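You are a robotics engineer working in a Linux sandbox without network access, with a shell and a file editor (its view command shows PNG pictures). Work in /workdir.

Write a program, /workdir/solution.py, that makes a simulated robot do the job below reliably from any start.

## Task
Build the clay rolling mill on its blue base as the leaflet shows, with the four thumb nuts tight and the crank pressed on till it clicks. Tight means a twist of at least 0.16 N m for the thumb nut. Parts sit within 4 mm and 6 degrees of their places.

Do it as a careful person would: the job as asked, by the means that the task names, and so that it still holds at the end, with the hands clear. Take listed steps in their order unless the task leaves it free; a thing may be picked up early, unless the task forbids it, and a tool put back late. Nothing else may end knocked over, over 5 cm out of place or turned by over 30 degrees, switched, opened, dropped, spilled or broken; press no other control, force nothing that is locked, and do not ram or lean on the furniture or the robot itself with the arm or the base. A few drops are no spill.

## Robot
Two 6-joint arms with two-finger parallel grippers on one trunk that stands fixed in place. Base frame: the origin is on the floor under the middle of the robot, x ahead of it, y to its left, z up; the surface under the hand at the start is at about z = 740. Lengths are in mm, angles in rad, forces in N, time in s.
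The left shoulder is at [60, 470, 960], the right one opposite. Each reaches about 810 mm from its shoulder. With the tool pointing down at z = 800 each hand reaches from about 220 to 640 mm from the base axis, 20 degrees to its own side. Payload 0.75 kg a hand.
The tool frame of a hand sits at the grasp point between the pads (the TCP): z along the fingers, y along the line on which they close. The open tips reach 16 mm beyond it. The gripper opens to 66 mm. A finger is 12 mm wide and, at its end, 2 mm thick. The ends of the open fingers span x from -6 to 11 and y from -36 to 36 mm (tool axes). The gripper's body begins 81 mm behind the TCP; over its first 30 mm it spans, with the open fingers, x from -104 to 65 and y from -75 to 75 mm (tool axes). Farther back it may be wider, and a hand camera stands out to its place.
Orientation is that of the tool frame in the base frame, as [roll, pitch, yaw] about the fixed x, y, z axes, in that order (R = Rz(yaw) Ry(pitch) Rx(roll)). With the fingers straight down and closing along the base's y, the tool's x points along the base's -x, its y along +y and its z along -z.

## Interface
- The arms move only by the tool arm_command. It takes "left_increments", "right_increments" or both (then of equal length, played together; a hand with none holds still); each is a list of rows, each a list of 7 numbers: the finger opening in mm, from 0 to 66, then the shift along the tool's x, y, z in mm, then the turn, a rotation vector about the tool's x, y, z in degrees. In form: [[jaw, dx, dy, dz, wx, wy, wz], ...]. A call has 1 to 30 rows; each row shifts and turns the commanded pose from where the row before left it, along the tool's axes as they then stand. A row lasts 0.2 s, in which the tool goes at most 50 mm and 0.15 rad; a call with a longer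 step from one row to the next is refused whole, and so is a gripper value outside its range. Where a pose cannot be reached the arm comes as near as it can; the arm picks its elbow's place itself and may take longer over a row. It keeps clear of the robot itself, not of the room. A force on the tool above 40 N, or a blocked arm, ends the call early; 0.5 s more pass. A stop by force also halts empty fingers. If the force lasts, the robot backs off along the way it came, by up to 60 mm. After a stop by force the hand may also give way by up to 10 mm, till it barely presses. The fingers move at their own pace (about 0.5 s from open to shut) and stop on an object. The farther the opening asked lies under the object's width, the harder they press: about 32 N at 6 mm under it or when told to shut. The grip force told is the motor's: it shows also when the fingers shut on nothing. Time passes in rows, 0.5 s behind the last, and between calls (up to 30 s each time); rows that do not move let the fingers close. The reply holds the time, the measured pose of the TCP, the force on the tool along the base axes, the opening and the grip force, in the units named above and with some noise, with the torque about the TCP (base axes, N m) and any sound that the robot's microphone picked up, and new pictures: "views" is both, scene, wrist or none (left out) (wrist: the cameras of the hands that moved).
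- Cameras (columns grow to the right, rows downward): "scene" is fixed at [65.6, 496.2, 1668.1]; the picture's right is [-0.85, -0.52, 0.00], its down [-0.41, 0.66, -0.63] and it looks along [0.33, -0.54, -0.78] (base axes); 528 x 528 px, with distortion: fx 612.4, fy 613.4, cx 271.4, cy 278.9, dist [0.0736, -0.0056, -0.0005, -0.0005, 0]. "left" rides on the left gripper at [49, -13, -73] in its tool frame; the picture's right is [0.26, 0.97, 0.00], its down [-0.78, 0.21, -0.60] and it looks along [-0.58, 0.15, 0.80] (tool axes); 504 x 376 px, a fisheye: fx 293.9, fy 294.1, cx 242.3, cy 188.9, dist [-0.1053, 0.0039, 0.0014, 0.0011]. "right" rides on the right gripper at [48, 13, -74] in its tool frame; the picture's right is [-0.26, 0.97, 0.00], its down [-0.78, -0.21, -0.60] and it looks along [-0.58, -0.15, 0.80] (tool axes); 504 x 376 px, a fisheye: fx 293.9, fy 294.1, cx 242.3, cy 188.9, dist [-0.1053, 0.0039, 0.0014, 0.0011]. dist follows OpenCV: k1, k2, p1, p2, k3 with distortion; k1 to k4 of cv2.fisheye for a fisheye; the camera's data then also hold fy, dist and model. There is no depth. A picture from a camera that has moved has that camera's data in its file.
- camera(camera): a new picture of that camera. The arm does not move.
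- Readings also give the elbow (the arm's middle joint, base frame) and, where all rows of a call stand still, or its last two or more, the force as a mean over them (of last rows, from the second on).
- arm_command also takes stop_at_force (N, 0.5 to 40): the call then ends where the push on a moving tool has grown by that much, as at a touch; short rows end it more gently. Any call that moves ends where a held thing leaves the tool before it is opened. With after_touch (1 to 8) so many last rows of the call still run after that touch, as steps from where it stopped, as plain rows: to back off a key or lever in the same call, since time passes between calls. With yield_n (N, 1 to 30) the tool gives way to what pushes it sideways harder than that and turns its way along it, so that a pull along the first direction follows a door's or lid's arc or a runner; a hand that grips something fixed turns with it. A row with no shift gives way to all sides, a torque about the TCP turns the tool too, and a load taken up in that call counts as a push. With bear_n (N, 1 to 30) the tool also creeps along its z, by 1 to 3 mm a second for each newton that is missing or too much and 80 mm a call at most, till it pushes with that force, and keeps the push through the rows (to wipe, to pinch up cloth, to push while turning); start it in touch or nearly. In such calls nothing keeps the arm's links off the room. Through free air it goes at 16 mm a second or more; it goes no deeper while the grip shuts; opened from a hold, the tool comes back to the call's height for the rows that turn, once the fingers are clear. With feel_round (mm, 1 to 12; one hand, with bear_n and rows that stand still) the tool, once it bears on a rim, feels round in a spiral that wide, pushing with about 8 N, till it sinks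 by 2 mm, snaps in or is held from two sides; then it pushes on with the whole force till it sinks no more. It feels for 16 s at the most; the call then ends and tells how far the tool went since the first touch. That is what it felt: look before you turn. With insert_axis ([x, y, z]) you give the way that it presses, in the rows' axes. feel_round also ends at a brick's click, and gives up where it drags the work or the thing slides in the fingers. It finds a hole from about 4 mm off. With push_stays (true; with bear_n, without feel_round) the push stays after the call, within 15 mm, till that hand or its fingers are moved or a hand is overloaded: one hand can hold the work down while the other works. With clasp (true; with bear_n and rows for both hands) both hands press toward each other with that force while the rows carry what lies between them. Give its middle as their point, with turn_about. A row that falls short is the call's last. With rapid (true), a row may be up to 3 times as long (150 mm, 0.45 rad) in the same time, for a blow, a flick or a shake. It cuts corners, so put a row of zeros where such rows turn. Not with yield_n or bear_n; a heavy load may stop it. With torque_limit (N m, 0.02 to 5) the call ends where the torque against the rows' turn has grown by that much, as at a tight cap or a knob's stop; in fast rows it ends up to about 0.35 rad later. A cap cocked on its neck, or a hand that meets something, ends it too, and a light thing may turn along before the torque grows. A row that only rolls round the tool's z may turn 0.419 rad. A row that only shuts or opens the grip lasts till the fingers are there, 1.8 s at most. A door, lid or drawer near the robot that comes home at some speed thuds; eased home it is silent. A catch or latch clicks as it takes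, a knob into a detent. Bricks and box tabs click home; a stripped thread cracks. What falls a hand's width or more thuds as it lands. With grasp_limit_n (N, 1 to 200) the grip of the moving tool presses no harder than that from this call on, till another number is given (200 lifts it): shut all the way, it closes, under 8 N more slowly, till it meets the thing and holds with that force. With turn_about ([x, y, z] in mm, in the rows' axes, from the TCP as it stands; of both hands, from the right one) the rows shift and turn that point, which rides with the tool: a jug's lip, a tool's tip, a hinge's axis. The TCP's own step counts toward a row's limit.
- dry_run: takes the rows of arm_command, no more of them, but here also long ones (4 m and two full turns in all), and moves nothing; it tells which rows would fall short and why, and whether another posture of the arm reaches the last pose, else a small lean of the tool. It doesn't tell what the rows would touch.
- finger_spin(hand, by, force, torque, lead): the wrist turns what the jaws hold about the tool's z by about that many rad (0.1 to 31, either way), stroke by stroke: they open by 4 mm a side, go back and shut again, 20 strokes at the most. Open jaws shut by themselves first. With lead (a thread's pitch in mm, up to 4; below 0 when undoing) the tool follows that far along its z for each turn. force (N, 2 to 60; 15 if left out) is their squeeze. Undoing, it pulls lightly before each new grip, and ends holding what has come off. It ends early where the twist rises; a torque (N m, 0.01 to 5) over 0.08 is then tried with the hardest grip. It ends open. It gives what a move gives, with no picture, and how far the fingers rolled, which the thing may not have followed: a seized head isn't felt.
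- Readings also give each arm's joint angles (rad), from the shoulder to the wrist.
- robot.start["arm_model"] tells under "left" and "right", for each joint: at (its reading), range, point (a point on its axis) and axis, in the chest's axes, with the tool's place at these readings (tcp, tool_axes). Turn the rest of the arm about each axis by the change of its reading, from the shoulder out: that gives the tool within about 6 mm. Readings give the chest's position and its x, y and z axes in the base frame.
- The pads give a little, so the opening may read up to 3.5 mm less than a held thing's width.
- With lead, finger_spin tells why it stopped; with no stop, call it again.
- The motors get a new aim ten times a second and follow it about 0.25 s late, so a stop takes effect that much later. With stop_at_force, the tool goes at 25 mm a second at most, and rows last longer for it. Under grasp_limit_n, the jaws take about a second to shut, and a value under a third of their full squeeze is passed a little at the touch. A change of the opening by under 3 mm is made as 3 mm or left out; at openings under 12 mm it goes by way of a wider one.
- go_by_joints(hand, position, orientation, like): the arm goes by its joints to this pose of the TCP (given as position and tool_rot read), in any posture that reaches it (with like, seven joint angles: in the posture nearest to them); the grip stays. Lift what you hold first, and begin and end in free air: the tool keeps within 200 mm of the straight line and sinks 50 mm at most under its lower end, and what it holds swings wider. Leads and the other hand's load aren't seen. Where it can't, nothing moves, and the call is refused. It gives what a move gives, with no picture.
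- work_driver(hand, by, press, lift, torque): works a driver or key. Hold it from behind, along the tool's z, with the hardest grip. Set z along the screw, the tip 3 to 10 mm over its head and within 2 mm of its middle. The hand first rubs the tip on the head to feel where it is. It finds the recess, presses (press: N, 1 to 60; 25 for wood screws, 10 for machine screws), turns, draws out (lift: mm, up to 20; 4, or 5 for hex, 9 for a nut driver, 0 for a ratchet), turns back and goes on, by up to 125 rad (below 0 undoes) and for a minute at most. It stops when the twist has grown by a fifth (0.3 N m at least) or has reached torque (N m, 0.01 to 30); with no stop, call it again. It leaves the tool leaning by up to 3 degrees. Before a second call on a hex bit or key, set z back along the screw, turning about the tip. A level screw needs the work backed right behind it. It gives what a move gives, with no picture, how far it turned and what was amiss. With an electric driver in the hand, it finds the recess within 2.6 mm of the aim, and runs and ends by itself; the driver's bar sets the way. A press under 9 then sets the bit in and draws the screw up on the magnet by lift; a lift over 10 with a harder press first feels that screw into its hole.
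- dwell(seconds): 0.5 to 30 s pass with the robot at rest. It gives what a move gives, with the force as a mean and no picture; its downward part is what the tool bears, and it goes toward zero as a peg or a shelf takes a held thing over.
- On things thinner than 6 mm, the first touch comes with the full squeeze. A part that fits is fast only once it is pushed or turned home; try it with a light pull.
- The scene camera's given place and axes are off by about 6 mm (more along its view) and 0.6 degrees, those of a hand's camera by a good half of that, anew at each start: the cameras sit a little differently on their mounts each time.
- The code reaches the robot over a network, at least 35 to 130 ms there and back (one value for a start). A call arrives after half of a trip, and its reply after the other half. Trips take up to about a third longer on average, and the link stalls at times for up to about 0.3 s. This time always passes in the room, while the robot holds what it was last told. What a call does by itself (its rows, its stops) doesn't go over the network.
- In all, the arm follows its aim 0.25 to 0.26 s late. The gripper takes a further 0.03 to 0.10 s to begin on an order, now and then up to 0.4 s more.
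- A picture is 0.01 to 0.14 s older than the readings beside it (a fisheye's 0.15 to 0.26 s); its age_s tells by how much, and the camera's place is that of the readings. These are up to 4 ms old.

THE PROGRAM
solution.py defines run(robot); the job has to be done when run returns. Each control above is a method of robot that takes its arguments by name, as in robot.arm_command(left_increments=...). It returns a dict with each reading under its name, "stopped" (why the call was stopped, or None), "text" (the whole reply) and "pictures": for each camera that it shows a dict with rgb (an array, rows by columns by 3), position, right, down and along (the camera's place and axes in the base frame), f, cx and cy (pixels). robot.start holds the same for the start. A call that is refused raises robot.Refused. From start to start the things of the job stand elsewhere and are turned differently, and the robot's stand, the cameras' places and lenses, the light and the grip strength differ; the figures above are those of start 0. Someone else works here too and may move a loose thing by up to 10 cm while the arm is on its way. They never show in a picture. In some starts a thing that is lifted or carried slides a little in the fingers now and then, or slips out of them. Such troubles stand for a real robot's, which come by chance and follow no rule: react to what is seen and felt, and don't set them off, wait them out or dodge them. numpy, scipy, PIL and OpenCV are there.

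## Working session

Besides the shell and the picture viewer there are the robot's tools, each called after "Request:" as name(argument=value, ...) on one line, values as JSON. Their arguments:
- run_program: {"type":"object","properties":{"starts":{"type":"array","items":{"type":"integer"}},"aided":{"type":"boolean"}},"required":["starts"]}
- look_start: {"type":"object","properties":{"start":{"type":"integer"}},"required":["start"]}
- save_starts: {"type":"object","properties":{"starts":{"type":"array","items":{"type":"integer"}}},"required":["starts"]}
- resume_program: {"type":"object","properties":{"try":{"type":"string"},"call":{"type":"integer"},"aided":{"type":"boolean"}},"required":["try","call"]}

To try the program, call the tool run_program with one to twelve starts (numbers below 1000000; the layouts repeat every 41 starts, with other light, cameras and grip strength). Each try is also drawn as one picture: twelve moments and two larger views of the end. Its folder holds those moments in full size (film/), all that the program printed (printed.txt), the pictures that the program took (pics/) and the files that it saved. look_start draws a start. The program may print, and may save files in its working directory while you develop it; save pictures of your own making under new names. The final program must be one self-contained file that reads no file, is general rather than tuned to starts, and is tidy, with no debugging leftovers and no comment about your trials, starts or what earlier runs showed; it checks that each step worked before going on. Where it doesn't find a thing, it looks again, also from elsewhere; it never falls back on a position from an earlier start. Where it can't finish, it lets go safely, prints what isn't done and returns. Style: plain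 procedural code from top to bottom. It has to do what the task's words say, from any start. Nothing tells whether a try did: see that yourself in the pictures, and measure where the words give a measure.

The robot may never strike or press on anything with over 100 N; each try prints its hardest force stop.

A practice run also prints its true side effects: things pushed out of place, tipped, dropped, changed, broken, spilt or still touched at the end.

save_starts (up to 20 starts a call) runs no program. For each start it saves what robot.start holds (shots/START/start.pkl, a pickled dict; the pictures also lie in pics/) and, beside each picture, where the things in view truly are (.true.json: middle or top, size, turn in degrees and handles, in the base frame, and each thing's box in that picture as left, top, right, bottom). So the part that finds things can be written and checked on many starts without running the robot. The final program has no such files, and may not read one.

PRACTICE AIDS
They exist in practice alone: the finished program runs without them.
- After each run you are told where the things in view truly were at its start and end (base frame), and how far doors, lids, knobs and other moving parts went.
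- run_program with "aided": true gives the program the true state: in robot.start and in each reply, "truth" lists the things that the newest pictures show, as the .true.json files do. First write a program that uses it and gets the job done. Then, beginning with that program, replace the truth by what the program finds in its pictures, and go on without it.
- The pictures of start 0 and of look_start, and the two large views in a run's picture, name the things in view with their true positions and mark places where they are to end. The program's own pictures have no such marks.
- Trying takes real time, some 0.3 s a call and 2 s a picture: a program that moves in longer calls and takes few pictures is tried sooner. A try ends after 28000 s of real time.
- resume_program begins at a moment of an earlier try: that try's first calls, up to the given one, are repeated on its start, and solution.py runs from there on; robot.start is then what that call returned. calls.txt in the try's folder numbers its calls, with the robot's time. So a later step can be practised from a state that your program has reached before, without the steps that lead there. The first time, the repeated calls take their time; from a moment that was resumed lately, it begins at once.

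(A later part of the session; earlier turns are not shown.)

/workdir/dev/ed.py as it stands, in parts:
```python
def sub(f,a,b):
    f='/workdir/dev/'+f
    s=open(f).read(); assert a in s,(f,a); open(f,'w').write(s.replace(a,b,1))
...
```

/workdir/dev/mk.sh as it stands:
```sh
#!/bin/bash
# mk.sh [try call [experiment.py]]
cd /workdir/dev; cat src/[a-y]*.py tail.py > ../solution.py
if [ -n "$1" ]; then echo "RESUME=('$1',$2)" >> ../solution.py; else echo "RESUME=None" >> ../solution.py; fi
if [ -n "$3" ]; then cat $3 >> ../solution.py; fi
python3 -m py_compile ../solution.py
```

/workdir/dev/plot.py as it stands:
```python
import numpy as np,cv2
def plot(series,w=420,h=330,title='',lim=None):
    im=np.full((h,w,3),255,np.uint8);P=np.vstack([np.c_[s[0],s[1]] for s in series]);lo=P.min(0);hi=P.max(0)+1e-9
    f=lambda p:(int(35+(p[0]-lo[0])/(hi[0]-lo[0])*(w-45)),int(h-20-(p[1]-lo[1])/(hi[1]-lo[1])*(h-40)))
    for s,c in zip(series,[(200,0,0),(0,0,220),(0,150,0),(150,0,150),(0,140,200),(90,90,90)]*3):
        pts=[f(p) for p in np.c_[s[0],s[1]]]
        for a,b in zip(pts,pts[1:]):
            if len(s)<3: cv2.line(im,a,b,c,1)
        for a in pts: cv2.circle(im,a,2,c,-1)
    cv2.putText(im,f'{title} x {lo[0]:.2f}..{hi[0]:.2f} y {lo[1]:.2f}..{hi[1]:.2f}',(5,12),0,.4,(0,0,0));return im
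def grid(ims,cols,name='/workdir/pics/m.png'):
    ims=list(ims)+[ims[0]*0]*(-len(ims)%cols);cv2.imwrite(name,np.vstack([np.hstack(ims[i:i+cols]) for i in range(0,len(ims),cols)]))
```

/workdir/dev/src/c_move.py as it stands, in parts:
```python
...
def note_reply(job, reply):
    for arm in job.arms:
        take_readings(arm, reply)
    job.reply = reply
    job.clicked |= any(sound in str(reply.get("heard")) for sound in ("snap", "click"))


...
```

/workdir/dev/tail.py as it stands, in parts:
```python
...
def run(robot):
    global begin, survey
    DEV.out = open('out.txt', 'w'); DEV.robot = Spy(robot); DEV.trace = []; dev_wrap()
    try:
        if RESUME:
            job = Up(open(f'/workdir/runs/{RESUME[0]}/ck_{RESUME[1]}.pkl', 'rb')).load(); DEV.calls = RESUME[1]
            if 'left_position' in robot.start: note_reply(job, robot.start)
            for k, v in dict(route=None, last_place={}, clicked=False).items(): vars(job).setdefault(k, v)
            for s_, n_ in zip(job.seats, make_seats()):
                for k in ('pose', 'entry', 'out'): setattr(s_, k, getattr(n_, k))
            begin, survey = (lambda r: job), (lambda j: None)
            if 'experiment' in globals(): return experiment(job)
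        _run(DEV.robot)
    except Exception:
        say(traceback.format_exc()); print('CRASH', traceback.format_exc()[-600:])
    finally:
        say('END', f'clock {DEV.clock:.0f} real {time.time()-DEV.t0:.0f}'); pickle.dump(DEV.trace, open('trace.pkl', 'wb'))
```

```bash
cd /workdir && cat dev/src/h_hands.py; cat dev/ed.py; cat dev/off.py; cat dev/t8.py
```

```text
# ---------------------------------------------------------------- looking, taking and setting down

# Where the left hand looks from at first: place, bearing and lean. The right hand does the same, mirrored.
SURVEY = [((300, 70, 965), -15, 0), ((390, 120, 965), -50, 5), ((400, 210, 960), 0, -10), ((270, 220, 945), 10, -10),
          ((260, 420, 945), 0, -10), ((420, 420, 950), 0, -10), ((520, 320, 960), -25, -10), ((450, 150, 965), -100, 10),
          ((330, 120, 930), 40, 10)]
PARKED = ((230, 400, 1000), 0, 0)


def sided(arm, p, yaw, lean):
    return pointing(np.multiply(p, (1, arm.side, 1)), arm.side * yaw, lean)


def swing(job, arm, T):
    """Moves by the joints to a pose high over the table."""
    follow(job, arm, np.linspace(arm.joints, joints_of(arm, T), 8)[1:])


def look(job, arm):
    rest(job, arm, views="wrist")
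    view = study(job, arm, job.reply["pictures"][arm.name])
    map_table(job, arm, view)
    return view


def park(job, arm):
    if apart(arm.read, sided(arm, *PARKED))[0] > 60:
        follow(job, arm, path_to(job, arm, sided(arm, *PARKED)))


def travel(job, arm, T, alone=True):
    """Brings the tool to T over the top of everything, with the other hand out of the way."""
    for other in job.arms:
        if alone and other is not arm:
            park(job, other)
    for _ in range(3):
        if follow(job, arm, path_to(job, arm, T), 35 if arm.held is None else 25):
            return
    raise Trouble(f"the {arm.name} arm is held up")


def survey(job):
    """Looks over the whole table with both hands' cameras."""
    replies = []
    swing(job, job.arms[1], sided(job.arms[1], *PARKED))
    for arm in job.arms:
        for pose in SURVEY:
            swing(job, arm, sided(arm, *pose))
            rest(job, arm, views="wrist")
            replies.append((arm, job.reply))
        swing(job, arm, sided(arm, *PARKED))
    study_all(job, replies)
    note_reply(job, job.reply)
    if not of_kind(job, BASE):
        raise Trouble("the base is not in sight")
    job.base = of_kind(job, BASE)[0]
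    if abs(heading(job.base.pose)) > np.pi / 2:
        put_on_table(job, job.base, job.base.pose @ spin(Z * np.pi), 2, 1)
    rollers = of_kind(job, IDLER)[:1] + of_kind(job, DRIVER)[:1]
    if len(rollers) == 2:
        middle = np.mean([spot(t) for t in rollers], 0)
        add_thing(job, REST, frame(upright(rollers[0])[:3, :3], [*middle[:2], TABLE]), 0, 0)
    find_bounds(job)


def just_seen(job, thing):
    return known(job, thing) and thing.seen_at == job.looks


def views_of(job, p):
    """Poses from which a hand's camera shows a place and what lies around it, the easiest first."""
    views = []
    for arm, yaw in product(job.arms, range(-180, 180, 60)):
        T = within_reach(arm, pointing((*(p[:2] - 25 * turn(Z * yaw * DEG)[:2, 0]), 945), yaw, -5))
        T = T if reach(arm, T) < FULL_REACH - 20 else shift(-20 * unit((p - arm.shoulder) * [1, 1, 0])) @ T
        cost = strain(arm, T) + norm(T[:2, 3] - p[:2]) / 15 + abs(yaw) / 60
        if cost < 20 and T[0, 3] > 200 and clearance(job, T, 66, obstacles(job)) > 20:
            views.append((cost, arm, T))
    return [view[1:] for view in sorted(views, key=lambda v: v[0])]


def search(job, kind, found):
    """Looks around where a thing of this kind was last, then over the whole table, till found() holds."""
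    views = views_of(job, job.last_place[kind.name])[:4] if kind.name in job.last_place else []
    for arm, T in views + [(arm, sided(arm, *pose)) for arm in job.arms for pose in SURVEY]:
        if found():
            return
        arm.jaw = 66.0
        travel(job, arm, T)
        look(job, arm)
    if not found():
        raise Trouble(f"no {kind.name} is in sight")


def take(job, thing, way):
    """Takes a thing from where it lies."""
    arm, planned, name = way.arm, place_of(thing), thing.kind.name
    arm.jaw = way.jaw
    for back in (65, 25):
        T = backed(place_of(thing) @ way.tool, back)
        if back > 25:
            travel(job, arm, T)
        else:
            glide(job, arm, T)
        look(job, arm)
        if not just_seen(job, thing) or apart(planned, place_of(thing))[0] > 8:
            raise Trouble(f"the {name} is not where it was")
    T = place_of(thing) @ way.tool
    settle(job, arm, backed(T, 25), 1.2, tries=4)
    if not (glide(job, arm, T, 8) and settle(job, arm, T, 1.0, slack=(0.5, 0.5, 0.6), tries=4)):
        glide(job, arm, backed(T, 65))
        raise Trouble(f"the fingers do not get round the {name}")
    off = to_step(inverse(true_pose(arm)) @ T) * [1, 0, 1, 0, 1, 0]
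    grip(job, arm, 0)
    if not near_width(arm, way.hold.width):
        grip(job, arm, way.jaw)
        glide(job, arm, backed(T, 65))
        raise Trouble(f"the fingers missed the {name}")
    thing.lay = place_of(thing)
    thing.carrier, thing.pose, arm.held, arm.width = arm, from_step(off) @ way.held, thing, way.hold.width
    loosen_in_hand(job, arm, 1.5, 2, afresh=True)
    glide(job, arm, within_reach(arm, shift(Z * 30) @ T), 8)
    check_hand(job, arm)


def loosen_in_hand(job, arm, mm, degrees, afresh=False):
    """A held thing is centred by the pads, but may slide along them and swivel between them."""
    loosen(job, arm.held, (mm, 0.25 * afresh, mm), (0.6 * afresh, degrees, 0.8 * afresh), afresh, true_pose(arm))


def check_hand(job, arm):
    """Takes a look, and finds anew how the thing sits in the fingers."""
    loosen_in_hand(job, arm, 0.4, 0.7)
    look(job, arm)
    if not just_seen(job, arm.held):
        loosen_in_hand(job, arm, 4, 8)
        look(job, arm)


def let_go(job, arm, opening, back=45):
    """Opens the fingers without a jerk and draws them back."""
    thing, T = arm.held, true_pose(arm)
    grip(job, arm, opening)
    arm.held = None
    put_on_table(job, thing, T @ thing.pose, 2, 2)
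    glide(job, arm, backed(true_pose(arm), back), 10)


def feed(job, arm, T, pace=6.0, extra=0.0, out=Z):
    """Feeds the tool against the direction `out` to T, or `extra` farther if it can. Tells how far it falls short."""
    glide(job, arm, shift(-out * extra) @ T, pace)
    for _ in range(2):
        short = out @ (true_pose(arm) - T)[:3, 3]
        if short > 1:
            nudge(job, arm, correction(arm, shift(out * max(0, short - 5)) @ T, np.zeros(3), (0.5, 0.5, 0.5))[0])
    return out @ (true_pose(arm) - T)[:3, 3]


def set_down(job, arm, goal):
    """Stands the held thing on the table."""
    thing = arm.held
    way = way_to_put(job, arm, alike_goals(thing.kind, goal), inverse(thing.pose), arm.width + 6, obstacles(job), grace=2.5)
    goal = way.goal if way.cost < np.inf else goal
    travel(job, arm, within_reach(arm, shift(Z * 20) @ goal @ inverse(thing.pose)))
    check_hand(job, arm)
    T = goal @ inverse(thing.pose)
    settle(job, arm, shift(Z * 12) @ T, 2, tries=3)
    feed(job, arm, T, extra=1.5)
    let_go(job, arm, arm.width + 10)
    put_on_table(job, thing, frame(goal[:3, :3], [*spot(thing)[:2], goal[2, 3]]), 2, 3)
    look(job, arm)


def move_part(job, way):
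    way.thing.moves += 1
    take(job, way.thing, way.take)
    set_down(job, way.take.arm, way.goal)


def empty_hands(job):
    """Puts back whatever a hand still holds."""
    for arm in job.arms:
        if arm.held is not None:
            set_down(job, arm, arm.held.lay)
def sub(f,a,b):
    f='/workdir/dev/'+f
    s=open(f).read(); assert a in s,(f,a); open(f,'w').write(s.replace(a,b,1))
def fun(f,name,new):
    """replace a top-level function"""
    import re
    f='/workdir/dev/'+f;s=open(f).read()
    m=re.search(r'^def '+name+r'\(.*?(?=^\S|\Z)',s,re.S|re.M) 
    a=s.index('def '+name+'(');m=re.search(r'\n\n\n(?=\S)|\n*\Z',s[a:]);b=a+m.start()
    new=new.strip('\n')
    s=s[:a]+new+s[b:] if new else s[:a]+s[a+m.end():]
    open(f,'w').write(s)
import glob,pickle,sys,time,json
exec(''.join(open(f).read() for f in sorted(glob.glob('/workdir/dev/src/[a-y]*.py'))))
np.set_printoptions(suppress=True,linewidth=170,precision=2)
NAMES={'rolling mill base':BASE,'bearing block':BEARING,'spacer block':SPACER,'cap block':CAP,'idle roller':IDLER,'drive roller':DRIVER,'feed board':BOARD,'thumb nut':NUT,'hand crank':CRANK,'roller rest':REST}
def tpose(t):
    k=NAMES[t['name']];c=np.array(t['centre']);y=t['yaw']*DEG
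    if k in(IDLER,DRIVER): return frame(turn(Z*(y+np.pi)),c)@shift([0,10*(k is DRIVER),0])
    if k is CRANK: return frame(turn(Z*y),c)@shift([-22.5,27,0])
    return frame(turn(Z*(y+np.pi/2)),[c[0],c[1],740])
def alltruth(log):
    T={}
    for r in log:
        tr=r.get('truth',[]);tr=tr['things'] if isinstance(tr,dict) else tr
        for t in tr:
            if t['name'] in NAMES: T[(t['name'],round(t['centre'][0]/4),round(t['centre'][1]/4))]=t
    return [(NAMES[t['name']],tpose(t)) for t in T.values()]
def newjob(start):
    job=Record(arms=[make_arm(start,h) for h in('left','right')],things=[],count=0,doubt=np.diag(np.tile(ARM_SPREAD,2)**2),looks=0,robot=None,leaflet=(720,0),last_place={},base=None,watched=np.zeros(len(GRID)),bare=np.zeros(len(GRID)))
    for a in job.arms: a.mount=find_mount(a,start['pictures'][a.name])
    return job
def overlay(job,view,arm,sc=1.25,things=None):
    im=cv2.resize((255*(view.lens['rgb'][:,:,::-1]/255.)**.75).astype(np.uint8),None,fx=sc,fy=sc,interpolation=cv2.INTER_CUBIC)
    cam=inverse(true_pose(arm)@arm.mount);sc_=[(t,cam@place_of(t)) for t in job.things]
    for t,C in sc_:
        e=outline(t.kind,inverse(C)[:3,3]);e=e[in_sight(view,t.kind,C,e[:,:3],[(o.kind,inverse(D)) for o,D in sc_ if o is not t])]
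        if len(e):
            for q in project(view.lens,apply(C,e[:,:3])): cv2.circle(im,tuple(np.round(((q+.5)*sc-.5)*4).astype(int)),3,(255,0,255) if t.seen_at==job.looks else (0,255,255),-1,cv2.LINE_AA,2)
    return im

def topview(job,sc=.55,extra=None,title=''):
    im=np.zeros((65,121,3),np.uint8);im[...]=(255*job.bare/np.maximum(job.watched,1)).reshape(65,121,1)*.7;im[(job.watched==0).reshape(65,121)]=(80,0,0)
    im=cv2.resize(im[::-1,::-1],None,fx=10*sc,fy=10*sc,interpolation=cv2.INTER_NEAREST)
    f=lambda P:np.c_[(605-P[:,1])*sc,(795-P[:,0])*sc]
    col=dict(blue=(200,90,0),green=(0,160,0),red=(0,0,220),orange=(0,120,255),yellow=(0,220,230),wood=(90,150,200),black=(30,30,30),white=(255,255,255))
    for t in sorted(job.things,key=lambda t:-t.kind.radius*(t.kind in(BASE,REST))):
        for s,r in zip(t.kind.solids,t.kind.rims): cv2.fillConvexPoly(im,cv2.convexHull(f(apply(place_of(t),r)).astype(np.int32)),col.get(s.colour,(90,60,120)))
    if extra is not None:
        for p in f(extra).astype(int): cv2.circle(im,tuple(p),1,(255,0,255),-1)
    cv2.putText(im,title,(5,15),0,.5,(0,255,255));return im
ALLKINDS={k.name:k for k in KINDS+[REST]}
class Up(pickle.Unpickler):
    def persistent_load(s,i): return None if i=='robot' else ALLKINDS[i]
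def snap(f):
    job,name,pic,truth=Up(open(f,'rb')).load();return job,job.arms[name=='right'],pic,truth
def ck(f): return Up(open(f,'rb')).load()
from off import *
from plot import grid
import os
FIX={13:(470,50),39:(470,50),15:(520,-50),24:(470,150),30:(470,-100)}
def truthjob(s):
    st=pickle.load(open(f'/workdir/shots/{s}/start.pkl','rb'))
    job=Record(arms=[make_arm(st,h) for h in('left','right')],things=[],count=0,doubt=np.diag(np.tile(ARM_SPREAD,2)**2),looks=0,robot=None,seats=make_seats())
    for k,T in alltruth([dict(truth=json.load(open(f'/workdir/shots/{s}/pics/000_{c}.true.json'))) for c in('scene','left','right')]): add_thing(job,k,T,1,1)
    if not of_kind(job,BASE): add_thing(job,BASE,shift([*FIX[s],740]),1,1)
    job.base=of_kind(job,BASE)[0];b=spot(job.base);job.leaflet=(b[0]+185,b[1]);job.edge=b[0]-225;job.base.pose=shift(b)
    if not of_kind(job,REST): d,i=of_kind(job,DRIVER)[0],of_kind(job,IDLER)[0];add_thing(job,REST,frame(d.pose[:3,:3],(spot(d)+spot(i))/2-22*Z),1,1)
    ymin=min(spot(t)[1] for t in job.things)-30
    job.watched=np.ones(len(GRID));job.bare=1.*((GRID[:,0]>b[0]-225)&(GRID[:,0]<b[0]+185)&(GRID[:,1]>ymin)&(GRID[:,1]<480))
    for t in job.things: job.bare[grid_index(cloud_of([t]))]=0
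    return job
def moved(job,t,T):
    if t.kind not in(IDLER,DRIVER): job.bare[grid_index(cloud_of([t]))]=1
    t.pose=T
def desc(w): return f'{w.arm.name[0]}{w.hold.lean}'+('T' if abs(w.tool[2,1])>.1 else '')
def sim(s):
    job=truthjob(s);out=[];t0=time.time();ims=[topview(job,.3,title=str(s))]
    try:
        route=route_for_base(job);out.append(f'{route[0][:2,3].round()}->{route[-1][:2,3].round()}{"L"*(len(route)-2)} a{awkwardness(job,route[-1]):.1f}')
        for _ in range(20):
            w=next_clearing(job,route)
            if w is None: break
            t=w.thing;t.moves+=1
            out.append(f'{t.kind.name[:3]}:{desc(w.take)}');moved(job,t,w.goal)
        h=[stud_hold(job,a,route) for a in job.arms];out.append('|'+''.join('LANE:'+t.kind.name for t in job.things if t is not job.base and in_lane(t,route))+''.join('NOHOLD' if x is None else '' for x in h))
        moved(job,job.base,route[-1]);ims.append(topview(job,.3))
        for seat in job.seats:
            for _ in range(4):
                t=next(p for q,p in pairs(job) if q is seat);site=place_of(job.base);cl=obstacles(job,t)
                f=fitting_holds(job,seat,site,cl);w=direct_way(job,t.kind,place_of(t),f,cl)
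                if w.cost>9:
                    r=next_move(job,t,f,mill_cloud(job,site,seat),GRID[:0])
                    if r.cost<1e9 and (w.cost>1e9 or _==0 and r.cost<w.cost-2): out.append(f'({r.thing.kind.name[:3]}:{desc(r.take)})');moved(job,r.thing,r.goal);continue
                if w.cost>1e9: raise Trouble(f'NO WAY {t.kind.name} {spot(t).round()} fits {len(f)}')
                if w.cost>7 or t.kind is CRANK: out.append(f'{t.kind.name[:3]}={desc(w)}c{w.cost:.0f}')
                moved(job,t,seat.pose);t.carrier=job.base;seat.part=t;break
    except Trouble as e: out.append('TROUBLE '+str(e))
    print(s,round(time.time()-t0),' '.join(out),flush=True);return ims[-1]
if __name__=='__main__':
    from multiprocessing import Pool
    S=[int(a) for a in sys.argv[1:]] or range(40)
    with Pool(2) as p: ims=p.map(sim,S,1)
    grid([i[20:-5,10:-10] for i in ims],min(5,len(ims)))
```

```bash
cd /workdir && python3 - <<'E'
import sys; sys.path.insert(0,'dev')
from ed import *
sub('tail.py',"""            if 'left_position' in robot.start: note_reply(job, robot.start)
            for k, v in dict(route=None, last_place={}, clicked=False).items(): vars(job).setdefault(k, v)
""","""            for k, v in dict(route=None, last_place={}, clicked=False).items(): vars(job).setdefault(k, v)
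            if 'left_position' in robot.start: note_reply(job, robot.start)
""")
E
dev/mk.sh 020_start3 750
```

```text
(no output)
```

Request:
resume_program(try="020_start3", call=750, aided=true)

```text
start 3: the program ran to its end; ended at 1200 s after 50 calls; force stops 0; side effects: none; picture: runs/027_start3/film.png
truly, at the start (base frame, mm): bearing block middle [343.0, 196.0, 755.0], turned 79.0 degrees; bearing block middle [502.0, -350.0, 755.0], turned -118.0 degrees; spacer block middle [343.0, 381.0, 758.0], turned 32.0 degrees; spacer block middle [315.0, -320.0, 758.0], turned -13.0 degrees; cap block middle [595.0, 278.0, 755.0], turned -174.0 degrees; cap block middle [613.0, -50.0, 755.0], turned -168.0 degrees; idle roller middle [447.0, 323.0, 762.0], turned 168.0 degrees; drive roller middle [513.0, 298.0, 762.0], turned 167.0 degrees; feed board middle [508.0, -138.0, 775.0], turned -62.0 degrees; feed board middle [543.0, -276.0, 775.0], turned 0.0 degrees; thumb nut middle [310.0, -31.0, 749.0], turned -45.0 degrees; thumb nut middle [342.0, 281.0, 749.0], turned -83.0 degrees; thumb nut middle [396.0, -181.0, 749.0], turned 81.0 degrees; thumb nut middle [400.0, -82.0, 749.0], turned 127.0 degrees; hand crank middle [399.0, -293.0, 751.0], turned -24.0 degrees; rolling mill base middle [470.0, 50.0, 803.0], turned -90.0 degrees
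truly, at the end (base frame, mm): bearing block middle [335.0, 107.0, 771.0], turned 91.0 degrees; bearing block middle [337.0, -25.0, 771.0], turned 91.0 degrees; spacer block middle [335.0, 108.0, 804.0], turned 91.0 degrees; spacer block middle [338.0, -25.0, 804.0], turned -89.0 degrees; cap block middle [335.0, 107.0, 838.0], turned 91.0 degrees; cap block middle [338.0, -25.0, 838.0], turned 92.0 degrees; idle roller middle [336.0, 41.0, 785.0], turned -179.0 degrees; drive roller middle [336.0, 33.0, 823.0], turned -179.0 degrees; feed board middle [380.0, 42.0, 782.0], turned -89.0 degrees; feed board middle [290.0, 40.0, 782.0], turned 91.0 degrees; thumb nut middle [307.0, 107.0, 862.0], turned -52.0 degrees; thumb nut middle [361.0, 108.0, 862.0], turned -74.0 degrees; thumb nut middle [310.0, -25.0, 862.0], turned 83.0 degrees; thumb nut middle [364.0, -24.0, 862.0], turned 45.0 degrees; hand crank middle [334.0, -66.0, 800.0], turned -179.0 degrees; square window wall middle [345.0, -552.0, 778.0], turned 0.0 degrees
```

View /workdir/runs/027_start3/film.png

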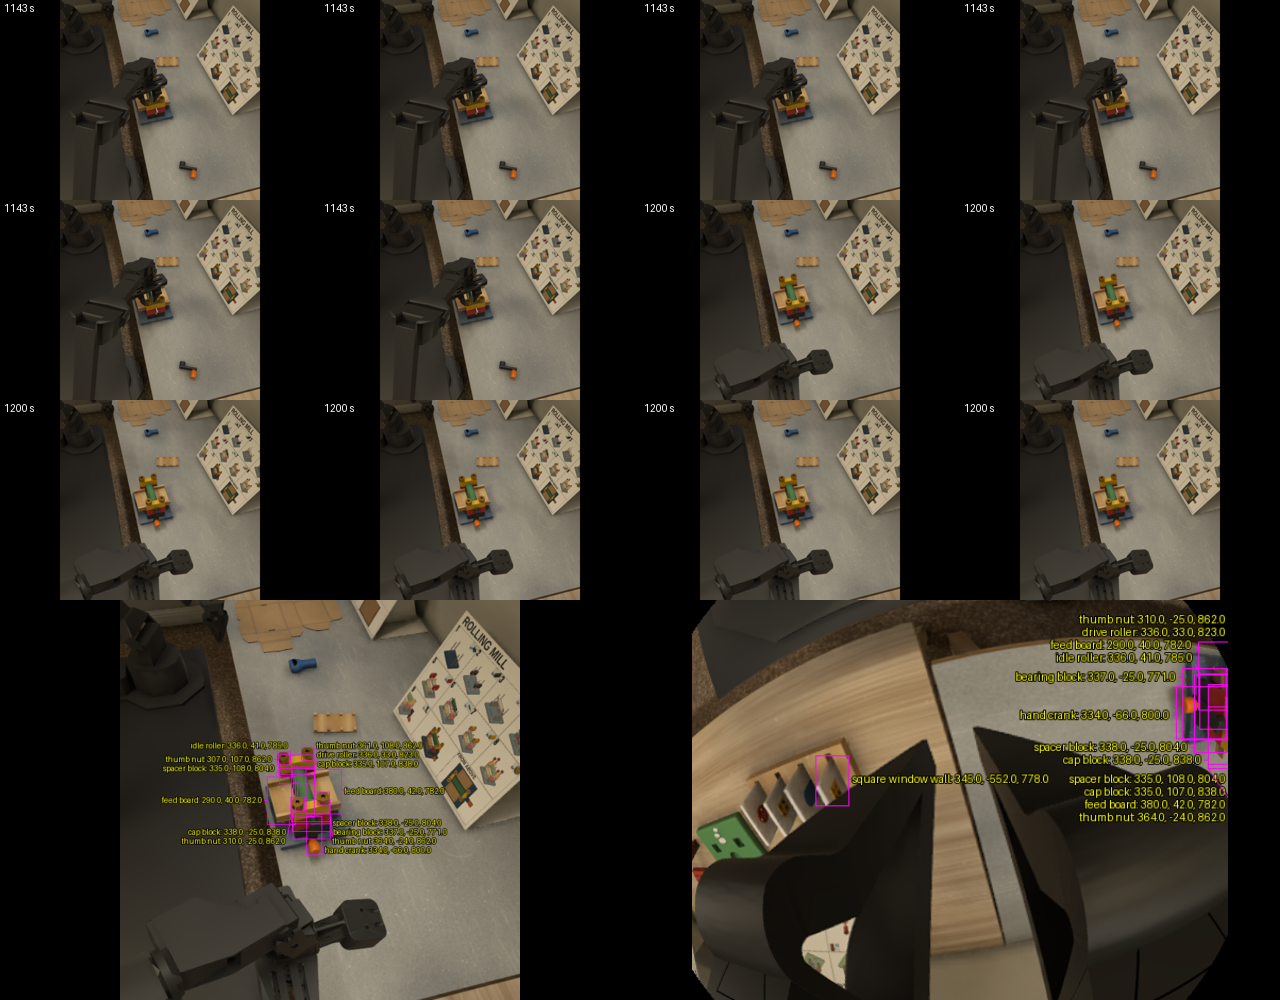

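```bash
cd /workdir && cut -c1-220 runs/027_start3/out.txt
```

```text
[ 750] CHECKPOINT bring_base_near clock 0 real 0
[ 750] bring_base_near
[ 750] CHECKPOINT fill_seat clock 0 real 0
[ 750] fill_seat seat:crank[  0. -81.  83.]
[ 750]   take crank#102@[ 390. -261.  751.] way(right c1.3 lean-10 at[ 26.2 -20.   14.6] jaw21.5)
[ 752]     look r gap22.1 cra102:1.0/0.8/s4.7
[ 754]     look r gap22.1 cra102:1.0/0.9/s3.7
[ 758]     settle True [-0.1  0.   1.4] [-1.1 -0.1  0.1] F [ 8.2  2.7 -7.4]
[ 763]     settle True [-1.2 -0.2 -0.9] [-1.1  0.4  0.1] F [12.9  5.5 -7.7]
[ 764]     grip r 0 gap 6.8 force 29.2
[ 766]     look r gap6.8 cra102:1.0/0.9/s1.5 HELD  [25.6 20.  20.4]
[ 766]     CHECKPOINT fit_part clock 1165 real 9
[ 766]     fit_part right seat:crank[  0. -81.  83.]
[ 768]       look r gap6.8 bas65:0.8/1.0/s0.8 spa101:0.9/1.0/s1.8 cap68:1.0/1.0/s2.7 bea107:0.9/1.0/s1.1 cra102:0.9/0.9/s1.1 thu94:0.9/0.8/s0.9 HELD  [25.6 19.9 20.5]
[ 771]       settle True [ 0.2 -0.4 -0.2] [-0.2  0.   0.1] F [-0.5 -0.8  2.4]
[ 772]       look r gap6.8 bas65:0.7/0.8/s0.9 dri76:0.6/0.7/s1.8 spa101:0.9/1.0/s2.1 cap68:1.0/1.0/s2.0 bea107:0.9/0.9/s1.4 cra102:0.9/0.9/s1.2 thu94:1.0/0.8/s1.3 HELD  [25.6 20.  20.5]
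[ 780]       settle True [ 0.1 -0.4 -0.2] [-0.2 -0.6 -0.2] F [-1.2 -0.8  1.1]
[ 781]       feed [359.9 -67.9 848.6] miss [ 0.4 -2.  -1.1] [-0.5  0.2 -0.1] F [ -8.4 -15.   -0.6]
[ 781]       CHECKPOINT press_crank clock 1180 real 18
[ 781]       press_crank right seat:crank[  0. -81.  83.]
[ 794]         !! arm_command stopped: None | heard: snap
[ 796]         grip r 14 gap 11.6 force 0.0
[ 799]       look r gap13.9 fee72:0.9/1.0/s1.4 spa101:0.7/0.9/s1.4 cap68:0.7/0.9/s1.5 cap78:1.0/1.0/s1.3 thu94:0.9/1.0/s1.3 thu95:1.0/0.7/s1.7
[ 799]   SEATED crank seen False [0. 0. 0. 0. 0. 0.]
[ 799] finish
[ 800] END clock 1200 real 32
```

```bash
cd /workdir && dev/mk.sh
```

```text
(no output)
```

Request:
run_program(starts=[0,1,2,4], aided=true)

```text
start 0: the program ran to its end; ended at 1423 s after 882 calls; force stops 5, the hardest at 40 N; side effects: none; picture: runs/028_start0/film.png
truly, at the start (base frame, mm): bearing block middle [292.0, 139.0, 755.0], turned 178.0 degrees; bearing block middle [290.0, -286.0, 755.0], turned 168.0 degrees; spacer block middle [401.0, 319.0, 758.0], turned -88.0 degrees; spacer block middle [371.0, -201.0, 758.0], turned 78.0 degrees; cap block middle [309.0, 289.0, 755.0], turned 143.0 degrees; cap block middle [337.0, -55.0, 755.0], turned 106.0 degrees; idle roller middle [494.0, 278.0, 762.0], turned 165.0 degrees; drive roller middle [558.0, 250.0, 762.0], turned 164.0 degrees; feed board middle [567.0, -173.0, 775.0], turned -64.0 degrees; feed board middle [648.0, -304.0, 775.0], turned -137.0 degrees; thumb nut middle [416.0, -88.0, 749.0], turned 15.0 degrees; thumb nut middle [353.0, 101.0, 749.0], turned -135.0 degrees; thumb nut middle [412.0, 195.0, 749.0], turned -102.0 degrees; thumb nut middle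 [445.0, -147.0, 749.0], turned 15.0 degrees; hand crank middle [484.0, -323.0, 751.0], turned -16.0 degrees; rolling mill base middle [470.0, 50.0, 803.0], turned -90.0 degrees
truly, at the end (base frame, mm): bearing block middle [337.0, 98.0, 771.0], turned -88.0 degrees; bearing block middle [340.0, -32.0, 771.0], turned 92.0 degrees; spacer block middle [336.0, 100.0, 804.0], turned -88.0 degrees; spacer block middle [341.0, -33.0, 804.0], turned 92.0 degrees; cap block middle [337.0, 100.0, 838.0], turned 92.0 degrees; cap block middle [341.0, -33.0, 838.0], turned 91.0 degrees; idle roller middle [338.0, 33.0, 785.0], turned -178.0 degrees; drive roller middle [339.0, 25.0, 822.0], turned -178.0 degrees; feed board middle [383.0, 34.0, 782.0], turned -88.0 degrees; feed board middle [293.0, 31.0, 782.0], turned -88.0 degrees; thumb nut middle [367.0, -32.0, 862.0], turned -26.0 degrees; thumb nut middle [309.0, 98.0, 862.0], turned 64.0 degrees; thumb nut middle [363.0, 100.0, 862.0], turned -97.0 degrees; thumb nut middle [313.0, -34.0, 862.0], turned -18.0 degrees; hand crank middle [336.0, -75.0, 801.0], turned -178.0 degrees; square window wall middle [345.0, -552.0, 778.0], turned 0.0 degrees

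start 1: the program ran to its end; ended at 1669 s after 1138 calls; force stops 6, the hardest at 40 N; side effects: none; picture: runs/028_start1/film.png
truly, at the start (base frame, mm): bearing block middle [376.0, 93.0, 755.0], turned -92.0 degrees; bearing block middle [652.0, -79.0, 755.0], turned -22.0 degrees; spacer block middle [530.0, 400.0, 758.0], turned 12.0 degrees; spacer block middle [659.0, -213.0, 758.0], turned -5.0 degrees; cap block middle [417.0, 219.0, 755.0], turned -53.0 degrees; cap block middle [356.0, -81.0, 755.0], turned -161.0 degrees; idle roller middle [536.0, 243.0, 762.0], turned 165.0 degrees; drive roller middle [601.0, 216.0, 762.0], turned 164.0 degrees; feed board middle [556.0, -145.0, 775.0], turned 2.0 degrees; feed board middle [581.0, -322.0, 775.0], turned 108.0 degrees; thumb nut middle [440.0, -247.0, 749.0], turned 66.0 degrees; thumb nut middle [393.0, 28.0, 749.0], turned 160.0 degrees; thumb nut middle [434.0, -122.0, 749.0], turned -6.0 degrees; thumb nut middle [532.0, -230.0, 749.0], turned 8.0 degrees; hand crank middle [447.0, -399.0, 751.0], turned 21.0 degrees; rolling mill base middle [520.0, 0.0, 803.0], turned -90.0 degrees
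truly, at the end (base frame, mm): bearing block middle [388.0, 85.0, 771.0], turned -89.0 degrees; bearing block middle [389.0, -47.0, 771.0], turned -89.0 degrees; spacer block middle [388.0, 86.0, 804.0], turned 91.0 degrees; spacer block middle [389.0, -47.0, 804.0], turned -90.0 degrees; cap block middle [388.0, 86.0, 838.0], turned -89.0 degrees; cap block middle [389.0, -47.0, 838.0], turned 90.0 degrees; idle roller middle [388.0, 19.0, 785.0], turned 1.0 degrees; drive roller middle [388.0, 11.0, 822.0], turned -179.0 degrees; feed board middle [433.0, 20.0, 782.0], turned 91.0 degrees; feed board middle [343.0, 19.0, 782.0], turned -90.0 degrees; thumb nut middle [361.0, -47.0, 862.0], turned 27.0 degrees; thumb nut middle [360.0, 85.0, 862.0], turned 178.0 degrees; thumb nut middle [414.0, 86.0, 862.0], turned 23.0 degrees; thumb nut middle [415.0, -46.0, 862.0], turned -46.0 degrees; hand crank middle [387.0, -89.0, 800.0], turned -180.0 degrees; square window wall middle [395.0, -602.0, 778.0], turned 0.0 degrees
truly, parts that move: brown mailer right inner wall turns from 90 (shut) to 0 (open) degrees: 0 at the start, 0 to 0 on the way, 0 at the end

start 2: the program ran to its end; ended at 1445 s after 1215 calls; force stops 1, the hardest at 40 N; side effects: none; picture: runs/028_start2/film.png
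truly, at the start (base frame, mm): bearing block middle [381.0, 233.0, 755.0], turned -150.0 degrees; bearing block middle [363.0, -92.0, 755.0], turned -58.0 degrees; spacer block middle [458.0, 404.0, 758.0], turned 99.0 degrees; spacer block middle [351.0, -419.0, 758.0], turned 27.0 degrees; cap block middle [299.0, 376.0, 755.0], turned -29.0 degrees; cap block middle [437.0, -144.0, 755.0], turned 3.0 degrees; idle roller middle [456.0, 250.0, 762.0], turned -175.0 degrees; drive roller middle [527.0, 246.0, 762.0], turned -176.0 degrees; feed board middle [541.0, -126.0, 775.0], turned -59.0 degrees; feed board middle [557.0, -287.0, 775.0], turned -37.0 degrees; thumb nut middle [294.0, 160.0, 749.0], turned -81.0 degrees; thumb nut middle [600.0, 232.0, 749.0], turned -98.0 degrees; thumb nut middle [351.0, 82.0, 749.0], turned 15.0 degrees; thumb nut middle [628.0, 84.0, 749.0], turned -87.0 degrees; hand crank middle [394.0, -242.0, 751.0], turned -6.0 degrees; rolling mill base middle [470.0, 50.0, 803.0], turned -90.0 degrees
truly, at the end (base frame, mm): bearing block middle [340.0, 109.0, 771.0], turned -89.0 degrees; bearing block middle [344.0, -24.0, 771.0], turned -89.0 degrees; spacer block middle [458.0, 404.0, 758.0], turned 99.0 degrees; spacer block middle [351.0, -419.0, 758.0], turned 27.0 degrees; cap block middle [299.0, 376.0, 755.0], turned -29.0 degrees; cap block middle [437.0, -144.0, 755.0], turned 3.0 degrees; idle roller middle [342.0, 42.0, 785.0], turned -179.0 degrees; drive roller middle [528.0, 246.0, 762.0], turned -176.0 degrees; feed board middle [386.0, 43.0, 782.0], turned -88.0 degrees; feed board middle [582.0, -258.0, 775.0], turned -38.0 degrees; thumb nut middle [294.0, 160.0, 749.0], turned -81.0 degrees; thumb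 nut middle [600.0, 232.0, 749.0], turned -98.0 degrees; thumb nut middle [284.0, -94.0, 749.0], turned -47.0 degrees; thumb nut middle [284.0, -158.0, 749.0], turned -79.0 degrees; hand crank middle [394.0, -242.0, 751.0], turned -6.0 degrees; square window wall middle [345.0, -552.0, 778.0], turned 0.0 degrees
Not finished: the fingers do not get round the feed board

start 4: the program ran to its end; ended at 1532 s after 1010 calls; force stops 9, the hardest at 40 N; side effects: none; picture: runs/028_start4/film.png
truly, at the start (base frame, mm): bearing block middle [611.0, 293.0, 755.0], turned 155.0 degrees; bearing block middle [536.0, -314.0, 755.0], turned 14.0 degrees; spacer block middle [325.0, 270.0, 758.0], turned -30.0 degrees; spacer block middle [612.0, -202.0, 758.0], turned -173.0 degrees; cap block middle [328.0, -37.0, 755.0], turned 14.0 degrees; cap block middle [328.0, 174.0, 755.0], turned 22.0 degrees; idle roller middle [462.0, 252.0, 762.0], turned -176.0 degrees; drive roller middle [533.0, 247.0, 762.0], turned -177.0 degrees; feed board middle [504.0, -131.0, 775.0], turned -168.0 degrees; feed board middle [438.0, -238.0, 775.0], turned -7.0 degrees; thumb nut middle [386.0, -75.0, 749.0], turned -104.0 degrees; thumb nut middle [322.0, 344.0, 749.0], turned 112.0 degrees; thumb nut middle [319.0, -173.0, 749.0], turned -158.0 degrees; thumb nut middle [590.0, -42.0, 749.0], turned -132.0 degrees; hand crank middle [371.0, -328.0, 751.0], turned 16.0 degrees; rolling mill base middle [470.0, 50.0, 803.0], turned -90.0 degrees
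truly, at the end (base frame, mm): bearing block middle [330.0, 87.0, 771.0], turned 92.0 degrees; bearing block middle [335.0, -45.0, 771.0], turned 93.0 degrees; spacer block middle [331.0, 88.0, 804.0], turned 92.0 degrees; spacer block middle [336.0, -45.0, 804.0], turned 92.0 degrees; cap block middle [336.0, -45.0, 838.0], turned -88.0 degrees; cap block middle [332.0, 88.0, 838.0], turned 92.0 degrees; idle roller middle [333.0, 20.0, 785.0], turned -178.0 degrees; drive roller middle [334.0, 13.0, 822.0], turned -178.0 degrees; feed board middle [288.0, 18.0, 786.0], turned -88.0 degrees; feed board middle [378.0, 23.0, 782.0], turned -88.0 degrees; thumb nut middle [363.0, -44.0, 862.0], turned -176.0 degrees; thumb nut middle [358.0, 88.0, 862.0], turned 61.0 degrees; thumb nut middle [309.0, -46.0, 862.0], turned -162.0 degrees; thumb nut middle [304.0, 86.0, 862.0], turned 31.0 degrees; hand crank middle [333.0, -87.0, 800.0], turned -178.0 degrees; square window wall middle [345.0, -552.0, 778.0], turned 0.0 degrees
```

```bash
cd /workdir; ls runs | tail -5
```

```text
027_start3
028_start0
028_start1
028_start2
028_start4
```

```bash
cd /workdir && ls runs/028_start2 | grep -v '^[sv][0-9]' | grep -v ck_ ; du -sh runs; df -h . | tail -1; for s in 0 1 2 4; do echo == $s; grep -E 'TROUBLE|FORGET|END|!!|SEATED' runs/028_start$s/out.txt | cut -c1-170 | head -70; done
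```

```text
calls.txt
film
film.png
out.txt
pics
printed.txt
solution.py
trace.pkl
1.8G	runs
/dev/vda        252G  4.7G   77G   6% /
== 0
[ 133]     TROUBLE the bearing block is not where it was
[ 174]   SEATED bearing block seen True [-0.2  0.6  0.7 -0.9 -0.3 -0. ]
[ 205]   SEATED bearing block seen True [ 0.4  0.4 -0.4 -0.8 -0.4  0.2]
[ 238]   SEATED idle roller seen True [-0.4 -0.9  1.1 -1.2  0.  -0. ]
[ 290]   SEATED feed board seen True [ 0.4  0.2 -0.1  0.3 -0.1 -0. ]
[ 327]   SEATED feed board seen True [ 0.2  0.2 -0.2  0.2 -0.2 -0.1]
[ 350]   SEATED spacer seen True [ 0.7  0.5  0.9  0.5 -0.8  0.4]
[ 384]   SEATED spacer seen True [-0.   0.4  0.2  0.4  0.1 -0.4]
[ 417]   SEATED drive roller seen True [ 0.2  1.3  0.7  0.7 -0.   0.1]
[ 441]   SEATED cap seen True [-0.5 -0.5  1.6 -1.7  0.4  0.1]
[ 444]       FORGET cap#71@[ 379. -297.  740.]
[ 444]     TROUBLE the cap is not where it was
[ 466]   SEATED cap seen True [-0.   0.3  1.5  0.5  0.3 -0.1]
[ 542]   SEATED thumb nut seen True [ -0.1   0.    1.1  -0.2   0.3 -30. ]
[ 615]   SEATED thumb nut seen True [  0.1  -0.1   0.6  -0.3  -0.1 135. ]
[ 697]   SEATED thumb nut seen True [ 0.3 -0.6  2.5  0.1 -0.5 30. ]
[ 771]   SEATED thumb nut seen True [-0.1 -0.2  0.6 -0.5 -0.  15. ]
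[ 816]         !! arm_command stopped: stopped in row 1 (right hand): the force on the tool passed its limit at 40 N (the reading | stops so far: 1, the hardest at 40 N
[ 817]         !! arm_command stopped: stopped in row 3 (right hand): the force on the tool passed its limit at 40 N (the reading | stops so far: 2, the hardest at 40 N
[ 818]         !! arm_command stopped: stopped in row 3 (right hand): the force on the tool passed its limit at 40 N (the reading | stops so far: 3, the hardest at 40 N
[ 820]         TROUBLE the crank does not click
[ 875]         !! arm_command stopped: stopped in row 1 (right hand): the force on the tool passed its limit at 40 N (the reading | stops so far: 4, the hardest at 40 N
[ 876]         !! arm_command stopped: stopped in row 3 (right hand): the force on the tool passed its limit at 40 N (the reading | heard: snap / stops so far: 5, the har
[ 881]   SEATED crank seen False [0. 0. 0. 0. 0. 0.]
[ 882] END clock 1423 real 859
== 1
[ 142]       FORGET bearing block#252@[293. -80. 740.]
[ 208]   SEATED bearing block seen True [-0.1 -0.7  0.2 -0.1  0.3  0.1]
[ 222]       TROUBLE the fingers do not get round the bearing block
[ 283]   SEATED bearing block seen True [ 0.6  0.3 -0.3 -0.   0.1  0. ]
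[ 297]     TROUBLE the fingers do not get round the idle roller
[ 309]     TROUBLE the fingers do not get round the idle roller
[ 320]     TROUBLE the fingers do not get round the idle roller
[ 331]     TROUBLE the fingers do not get round the idle roller
[ 355]   SEATED idle roller seen True [ 0.5 -2.3  1.2 -0.4 -0.   0.1]
[ 387]   SEATED feed board seen True [-0.1  0.2 -0.2  0.  -0.   0.2]
[ 400]     TROUBLE the fingers do not get round the feed board
[ 427]   SEATED feed board seen True [-0.   0.4 -0.6  0.   0.1 -0.3]
[ 460]   SEATED spacer seen True [-0.4  0.9  0.7  0.3  0.5  0.1]
[ 475]     TROUBLE the fingers do not get round the spacer
[ 488]     TROUBLE the fingers do not get round the spacer
[ 518]   SEATED spacer seen True [ 0.6 -0.6 -0.4 -0.2 -0.2 -0.2]
[ 557]   SEATED drive roller seen True [ 0.8  0.1  0.  -0.2  0.  -0. ]
[ 582]   SEATED cap seen True [ 0.  -0.   1.4 -0.   0.  -0.1]
[ 594]     TROUBLE the fingers do not get round the cap
[ 626]   SEATED cap seen True [ 0.2 -0.2  0.4 -0.7  0.5 -0.4]
[ 708]   SEATED thumb nut seen True [ -0.4  -0.2   0.6  -0.1  -0.2 -15. ]
[ 789]   SEATED thumb nut seen True [ -0.4   0.1   0.6  -0.2   0.1 -15. ]
[ 898]   SEATED thumb nut seen True [-0.6 -0.2  0.1 -0.   0.2 45. ]
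[ 972]   SEATED thumb nut seen True [ 0.1 -0.2  1.2  0.1 -0.1 60. ]
[1016]         !! arm_command stopped: stopped in row 1 (right hand): the force on the tool passed its limit at 40 N (the reading | stops so far: 1, the hardest at 40 N
[1017]         !! arm_command stopped: stopped in row 3 (right hand): the force on the tool passed its limit at 40 N (the reading | stops so far: 2, the hardest at 40 N
[1018]         !! arm_command stopped: stopped in row 3 (right hand): the force on the tool passed its limit at 40 N (the reading | stops so far: 3, the hardest at 40 N
[1020]         TROUBLE the crank does not click
[1077]         !! arm_command stopped: stopped in row 1 (right hand): the force on the tool passed its limit at 40 N (the reading | stops so far: 4, the hardest at 40 N
[1078]         !! arm_command stopped: stopped in row 3 (right hand): the force on the tool passed its limit at 40 N (the reading | stops so far: 5, the hardest at 40 N
[1079]         !! arm_command stopped: stopped in row 4 (right hand): the force on the tool passed its limit at 40 N (the reading | stops so far: 6, the hardest at 40 N
[1081]         TROUBLE the crank does not click
[1132]         !! arm_command stopped: None | heard: snap / stops so far: 6, the hardest at 40 N
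[1137]   SEATED crank seen False [0. 0. 0. 0. 0. 0.]
[1138] END clock 1669 real 1002
== 2
[  71]       TROUBLE the fingers do not get round the thumb nut
[  97]         FORGET bearing block#127@[ 457. -156.  740.]
[ 124]     !! arm_command stopped: stopped in row 3 (left hand): the force on the tool passed its limit at 40 N (the readings | stops so far: 1, the hardest at 40 N
[ 178]   SEATED bearing block seen True [-0.   0.6  0.3 -0.5 -0.3  0.2]
[ 235]   SEATED bearing block seen True [ 0.7  0.5 -0.4  0.1 -0.2 -0.7]
[ 267]   SEATED idle roller seen True [ 1.  -0.8  0.8  1.1 -0.   0.3]
[ 311]   SEATED feed board seen True [ 0.5 -0.4 -0.1  0.1  0.   0.2]
[ 422]       TROUBLE the feed board does not go in
[ 534]       TROUBLE the feed board does not go in
[ 651]       TROUBLE the feed board does not go in
[ 674]     TROUBLE the fingers do not get round the feed board
[ 797]       TROUBLE the feed board does not go in
[ 925]       TROUBLE the feed board does not go in
[ 948]     TROUBLE the fingers do not get round the feed board
[1065]       TROUBLE the feed board does not go in
[1191]       TROUBLE the feed board does not go in
[1214]     TROUBLE the fingers do not get round the feed board
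[1215] END clock 1445 real 775
== 4
[ 187]   SEATED bearing block seen True [ 0.2  0.1 -0.3  0.4 -0.2 -0.5]
[ 223]   SEATED bearing block seen True [ 0.1  0.2 -0.2  0.4  0.1  1.1]
[ 248]   SEATED idle roller seen True [ 0.2 -0.8  1.5  1.2 -0.  -0.1]
[ 273]   SEATED feed board seen True [ 0.3  0.1  0.1  0.3 -0.   0.2]
[ 339]   SEATED feed board seen True [ 0.  -1.3 -0.8 -0.3  0.6 -0.6]
[ 373]   SEATED spacer seen True [ 0.2  0.1  1.   0.2 -0.2  0.7]
[ 399]   SEATED spacer seen True [-1.  -0.2  0.3  0.1  0.4 -0.3]
[ 431]   SEATED drive roller seen True [ 0.3  0.9  0.2  0.5 -0.   0. ]
[ 460]   SEATED cap seen True [ 0.1  0.2  1.7  0.4 -0.3  0.3]
[ 489]   SEATED cap seen True [-0.4  0.2  1.3  0.5  1.  -0. ]
[ 570]   SEATED thumb nut seen True [ 0.3 -0.6  1.2 -0.  -0.2 45. ]
[ 648]   SEATED thumb nut seen True [   0.2    0.4    1.6   -0.4   -0.  -135. ]
[ 721]   SEATED thumb nut seen True [ 0.2 -0.6  2.2 -0.  -0.1 60. ]
[ 803]   SEATED thumb nut seen True [ 0.2 -0.6  2.2  0.2 -0.2 15. ]
[ 843]         !! arm_command stopped: stopped in row 1 (right hand): the force on the tool passed its limit at 40 N (the reading | stops so far: 1, the hardest at 40 N
[ 844]         !! arm_command stopped: stopped in row 3 (right hand): the force on the tool passed its limit at 40 N (the reading | stops so far: 2, the hardest at 40 N
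[ 845]         !! arm_command stopped: stopped in row 3 (right hand): the force on the tool passed its limit at 40 N (the reading | stops so far: 3, the hardest at 40 N
[ 847]         TROUBLE the crank does not click
[ 895]         !! arm_command stopped: stopped in row 1 (right hand): the force on the tool passed its limit at 40 N (the reading | stops so far: 4, the hardest at 40 N
[ 896]         !! arm_command stopped: stopped in row 3 (right hand): the force on the tool passed its limit at 40 N (the reading | stops so far: 5, the hardest at 40 N
[ 897]         !! arm_command stopped: stopped in row 3 (right hand): the force on the tool passed its limit at 40 N (the reading | stops so far: 6, the hardest at 40 N
[ 899]         TROUBLE the crank does not click
[ 948]         !! arm_command stopped: stopped in row 1 (right hand): the force on the tool passed its limit at 40 N (the reading | stops so far: 7, the hardest at 40 N
[ 949]         !! arm_command stopped: stopped in row 3 (right hand): the force on the tool passed its limit at 40 N (the reading | stops so far: 8, the hardest at 40 N
[ 950]         !! arm_command stopped: stopped in row 3 (right hand): the force on the tool passed its limit at 40 N (the reading | stops so far: 9, the hardest at 40 N
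[ 952]         TROUBLE the crank does not click
[1004]         !! arm_command stopped: None | heard: snap / stops so far: 9, the hardest at 40 N
[1009]   SEATED crank seen False [0. 0. 0. 0. 0. 0.]
[1010] END clock 1532 real 924
```

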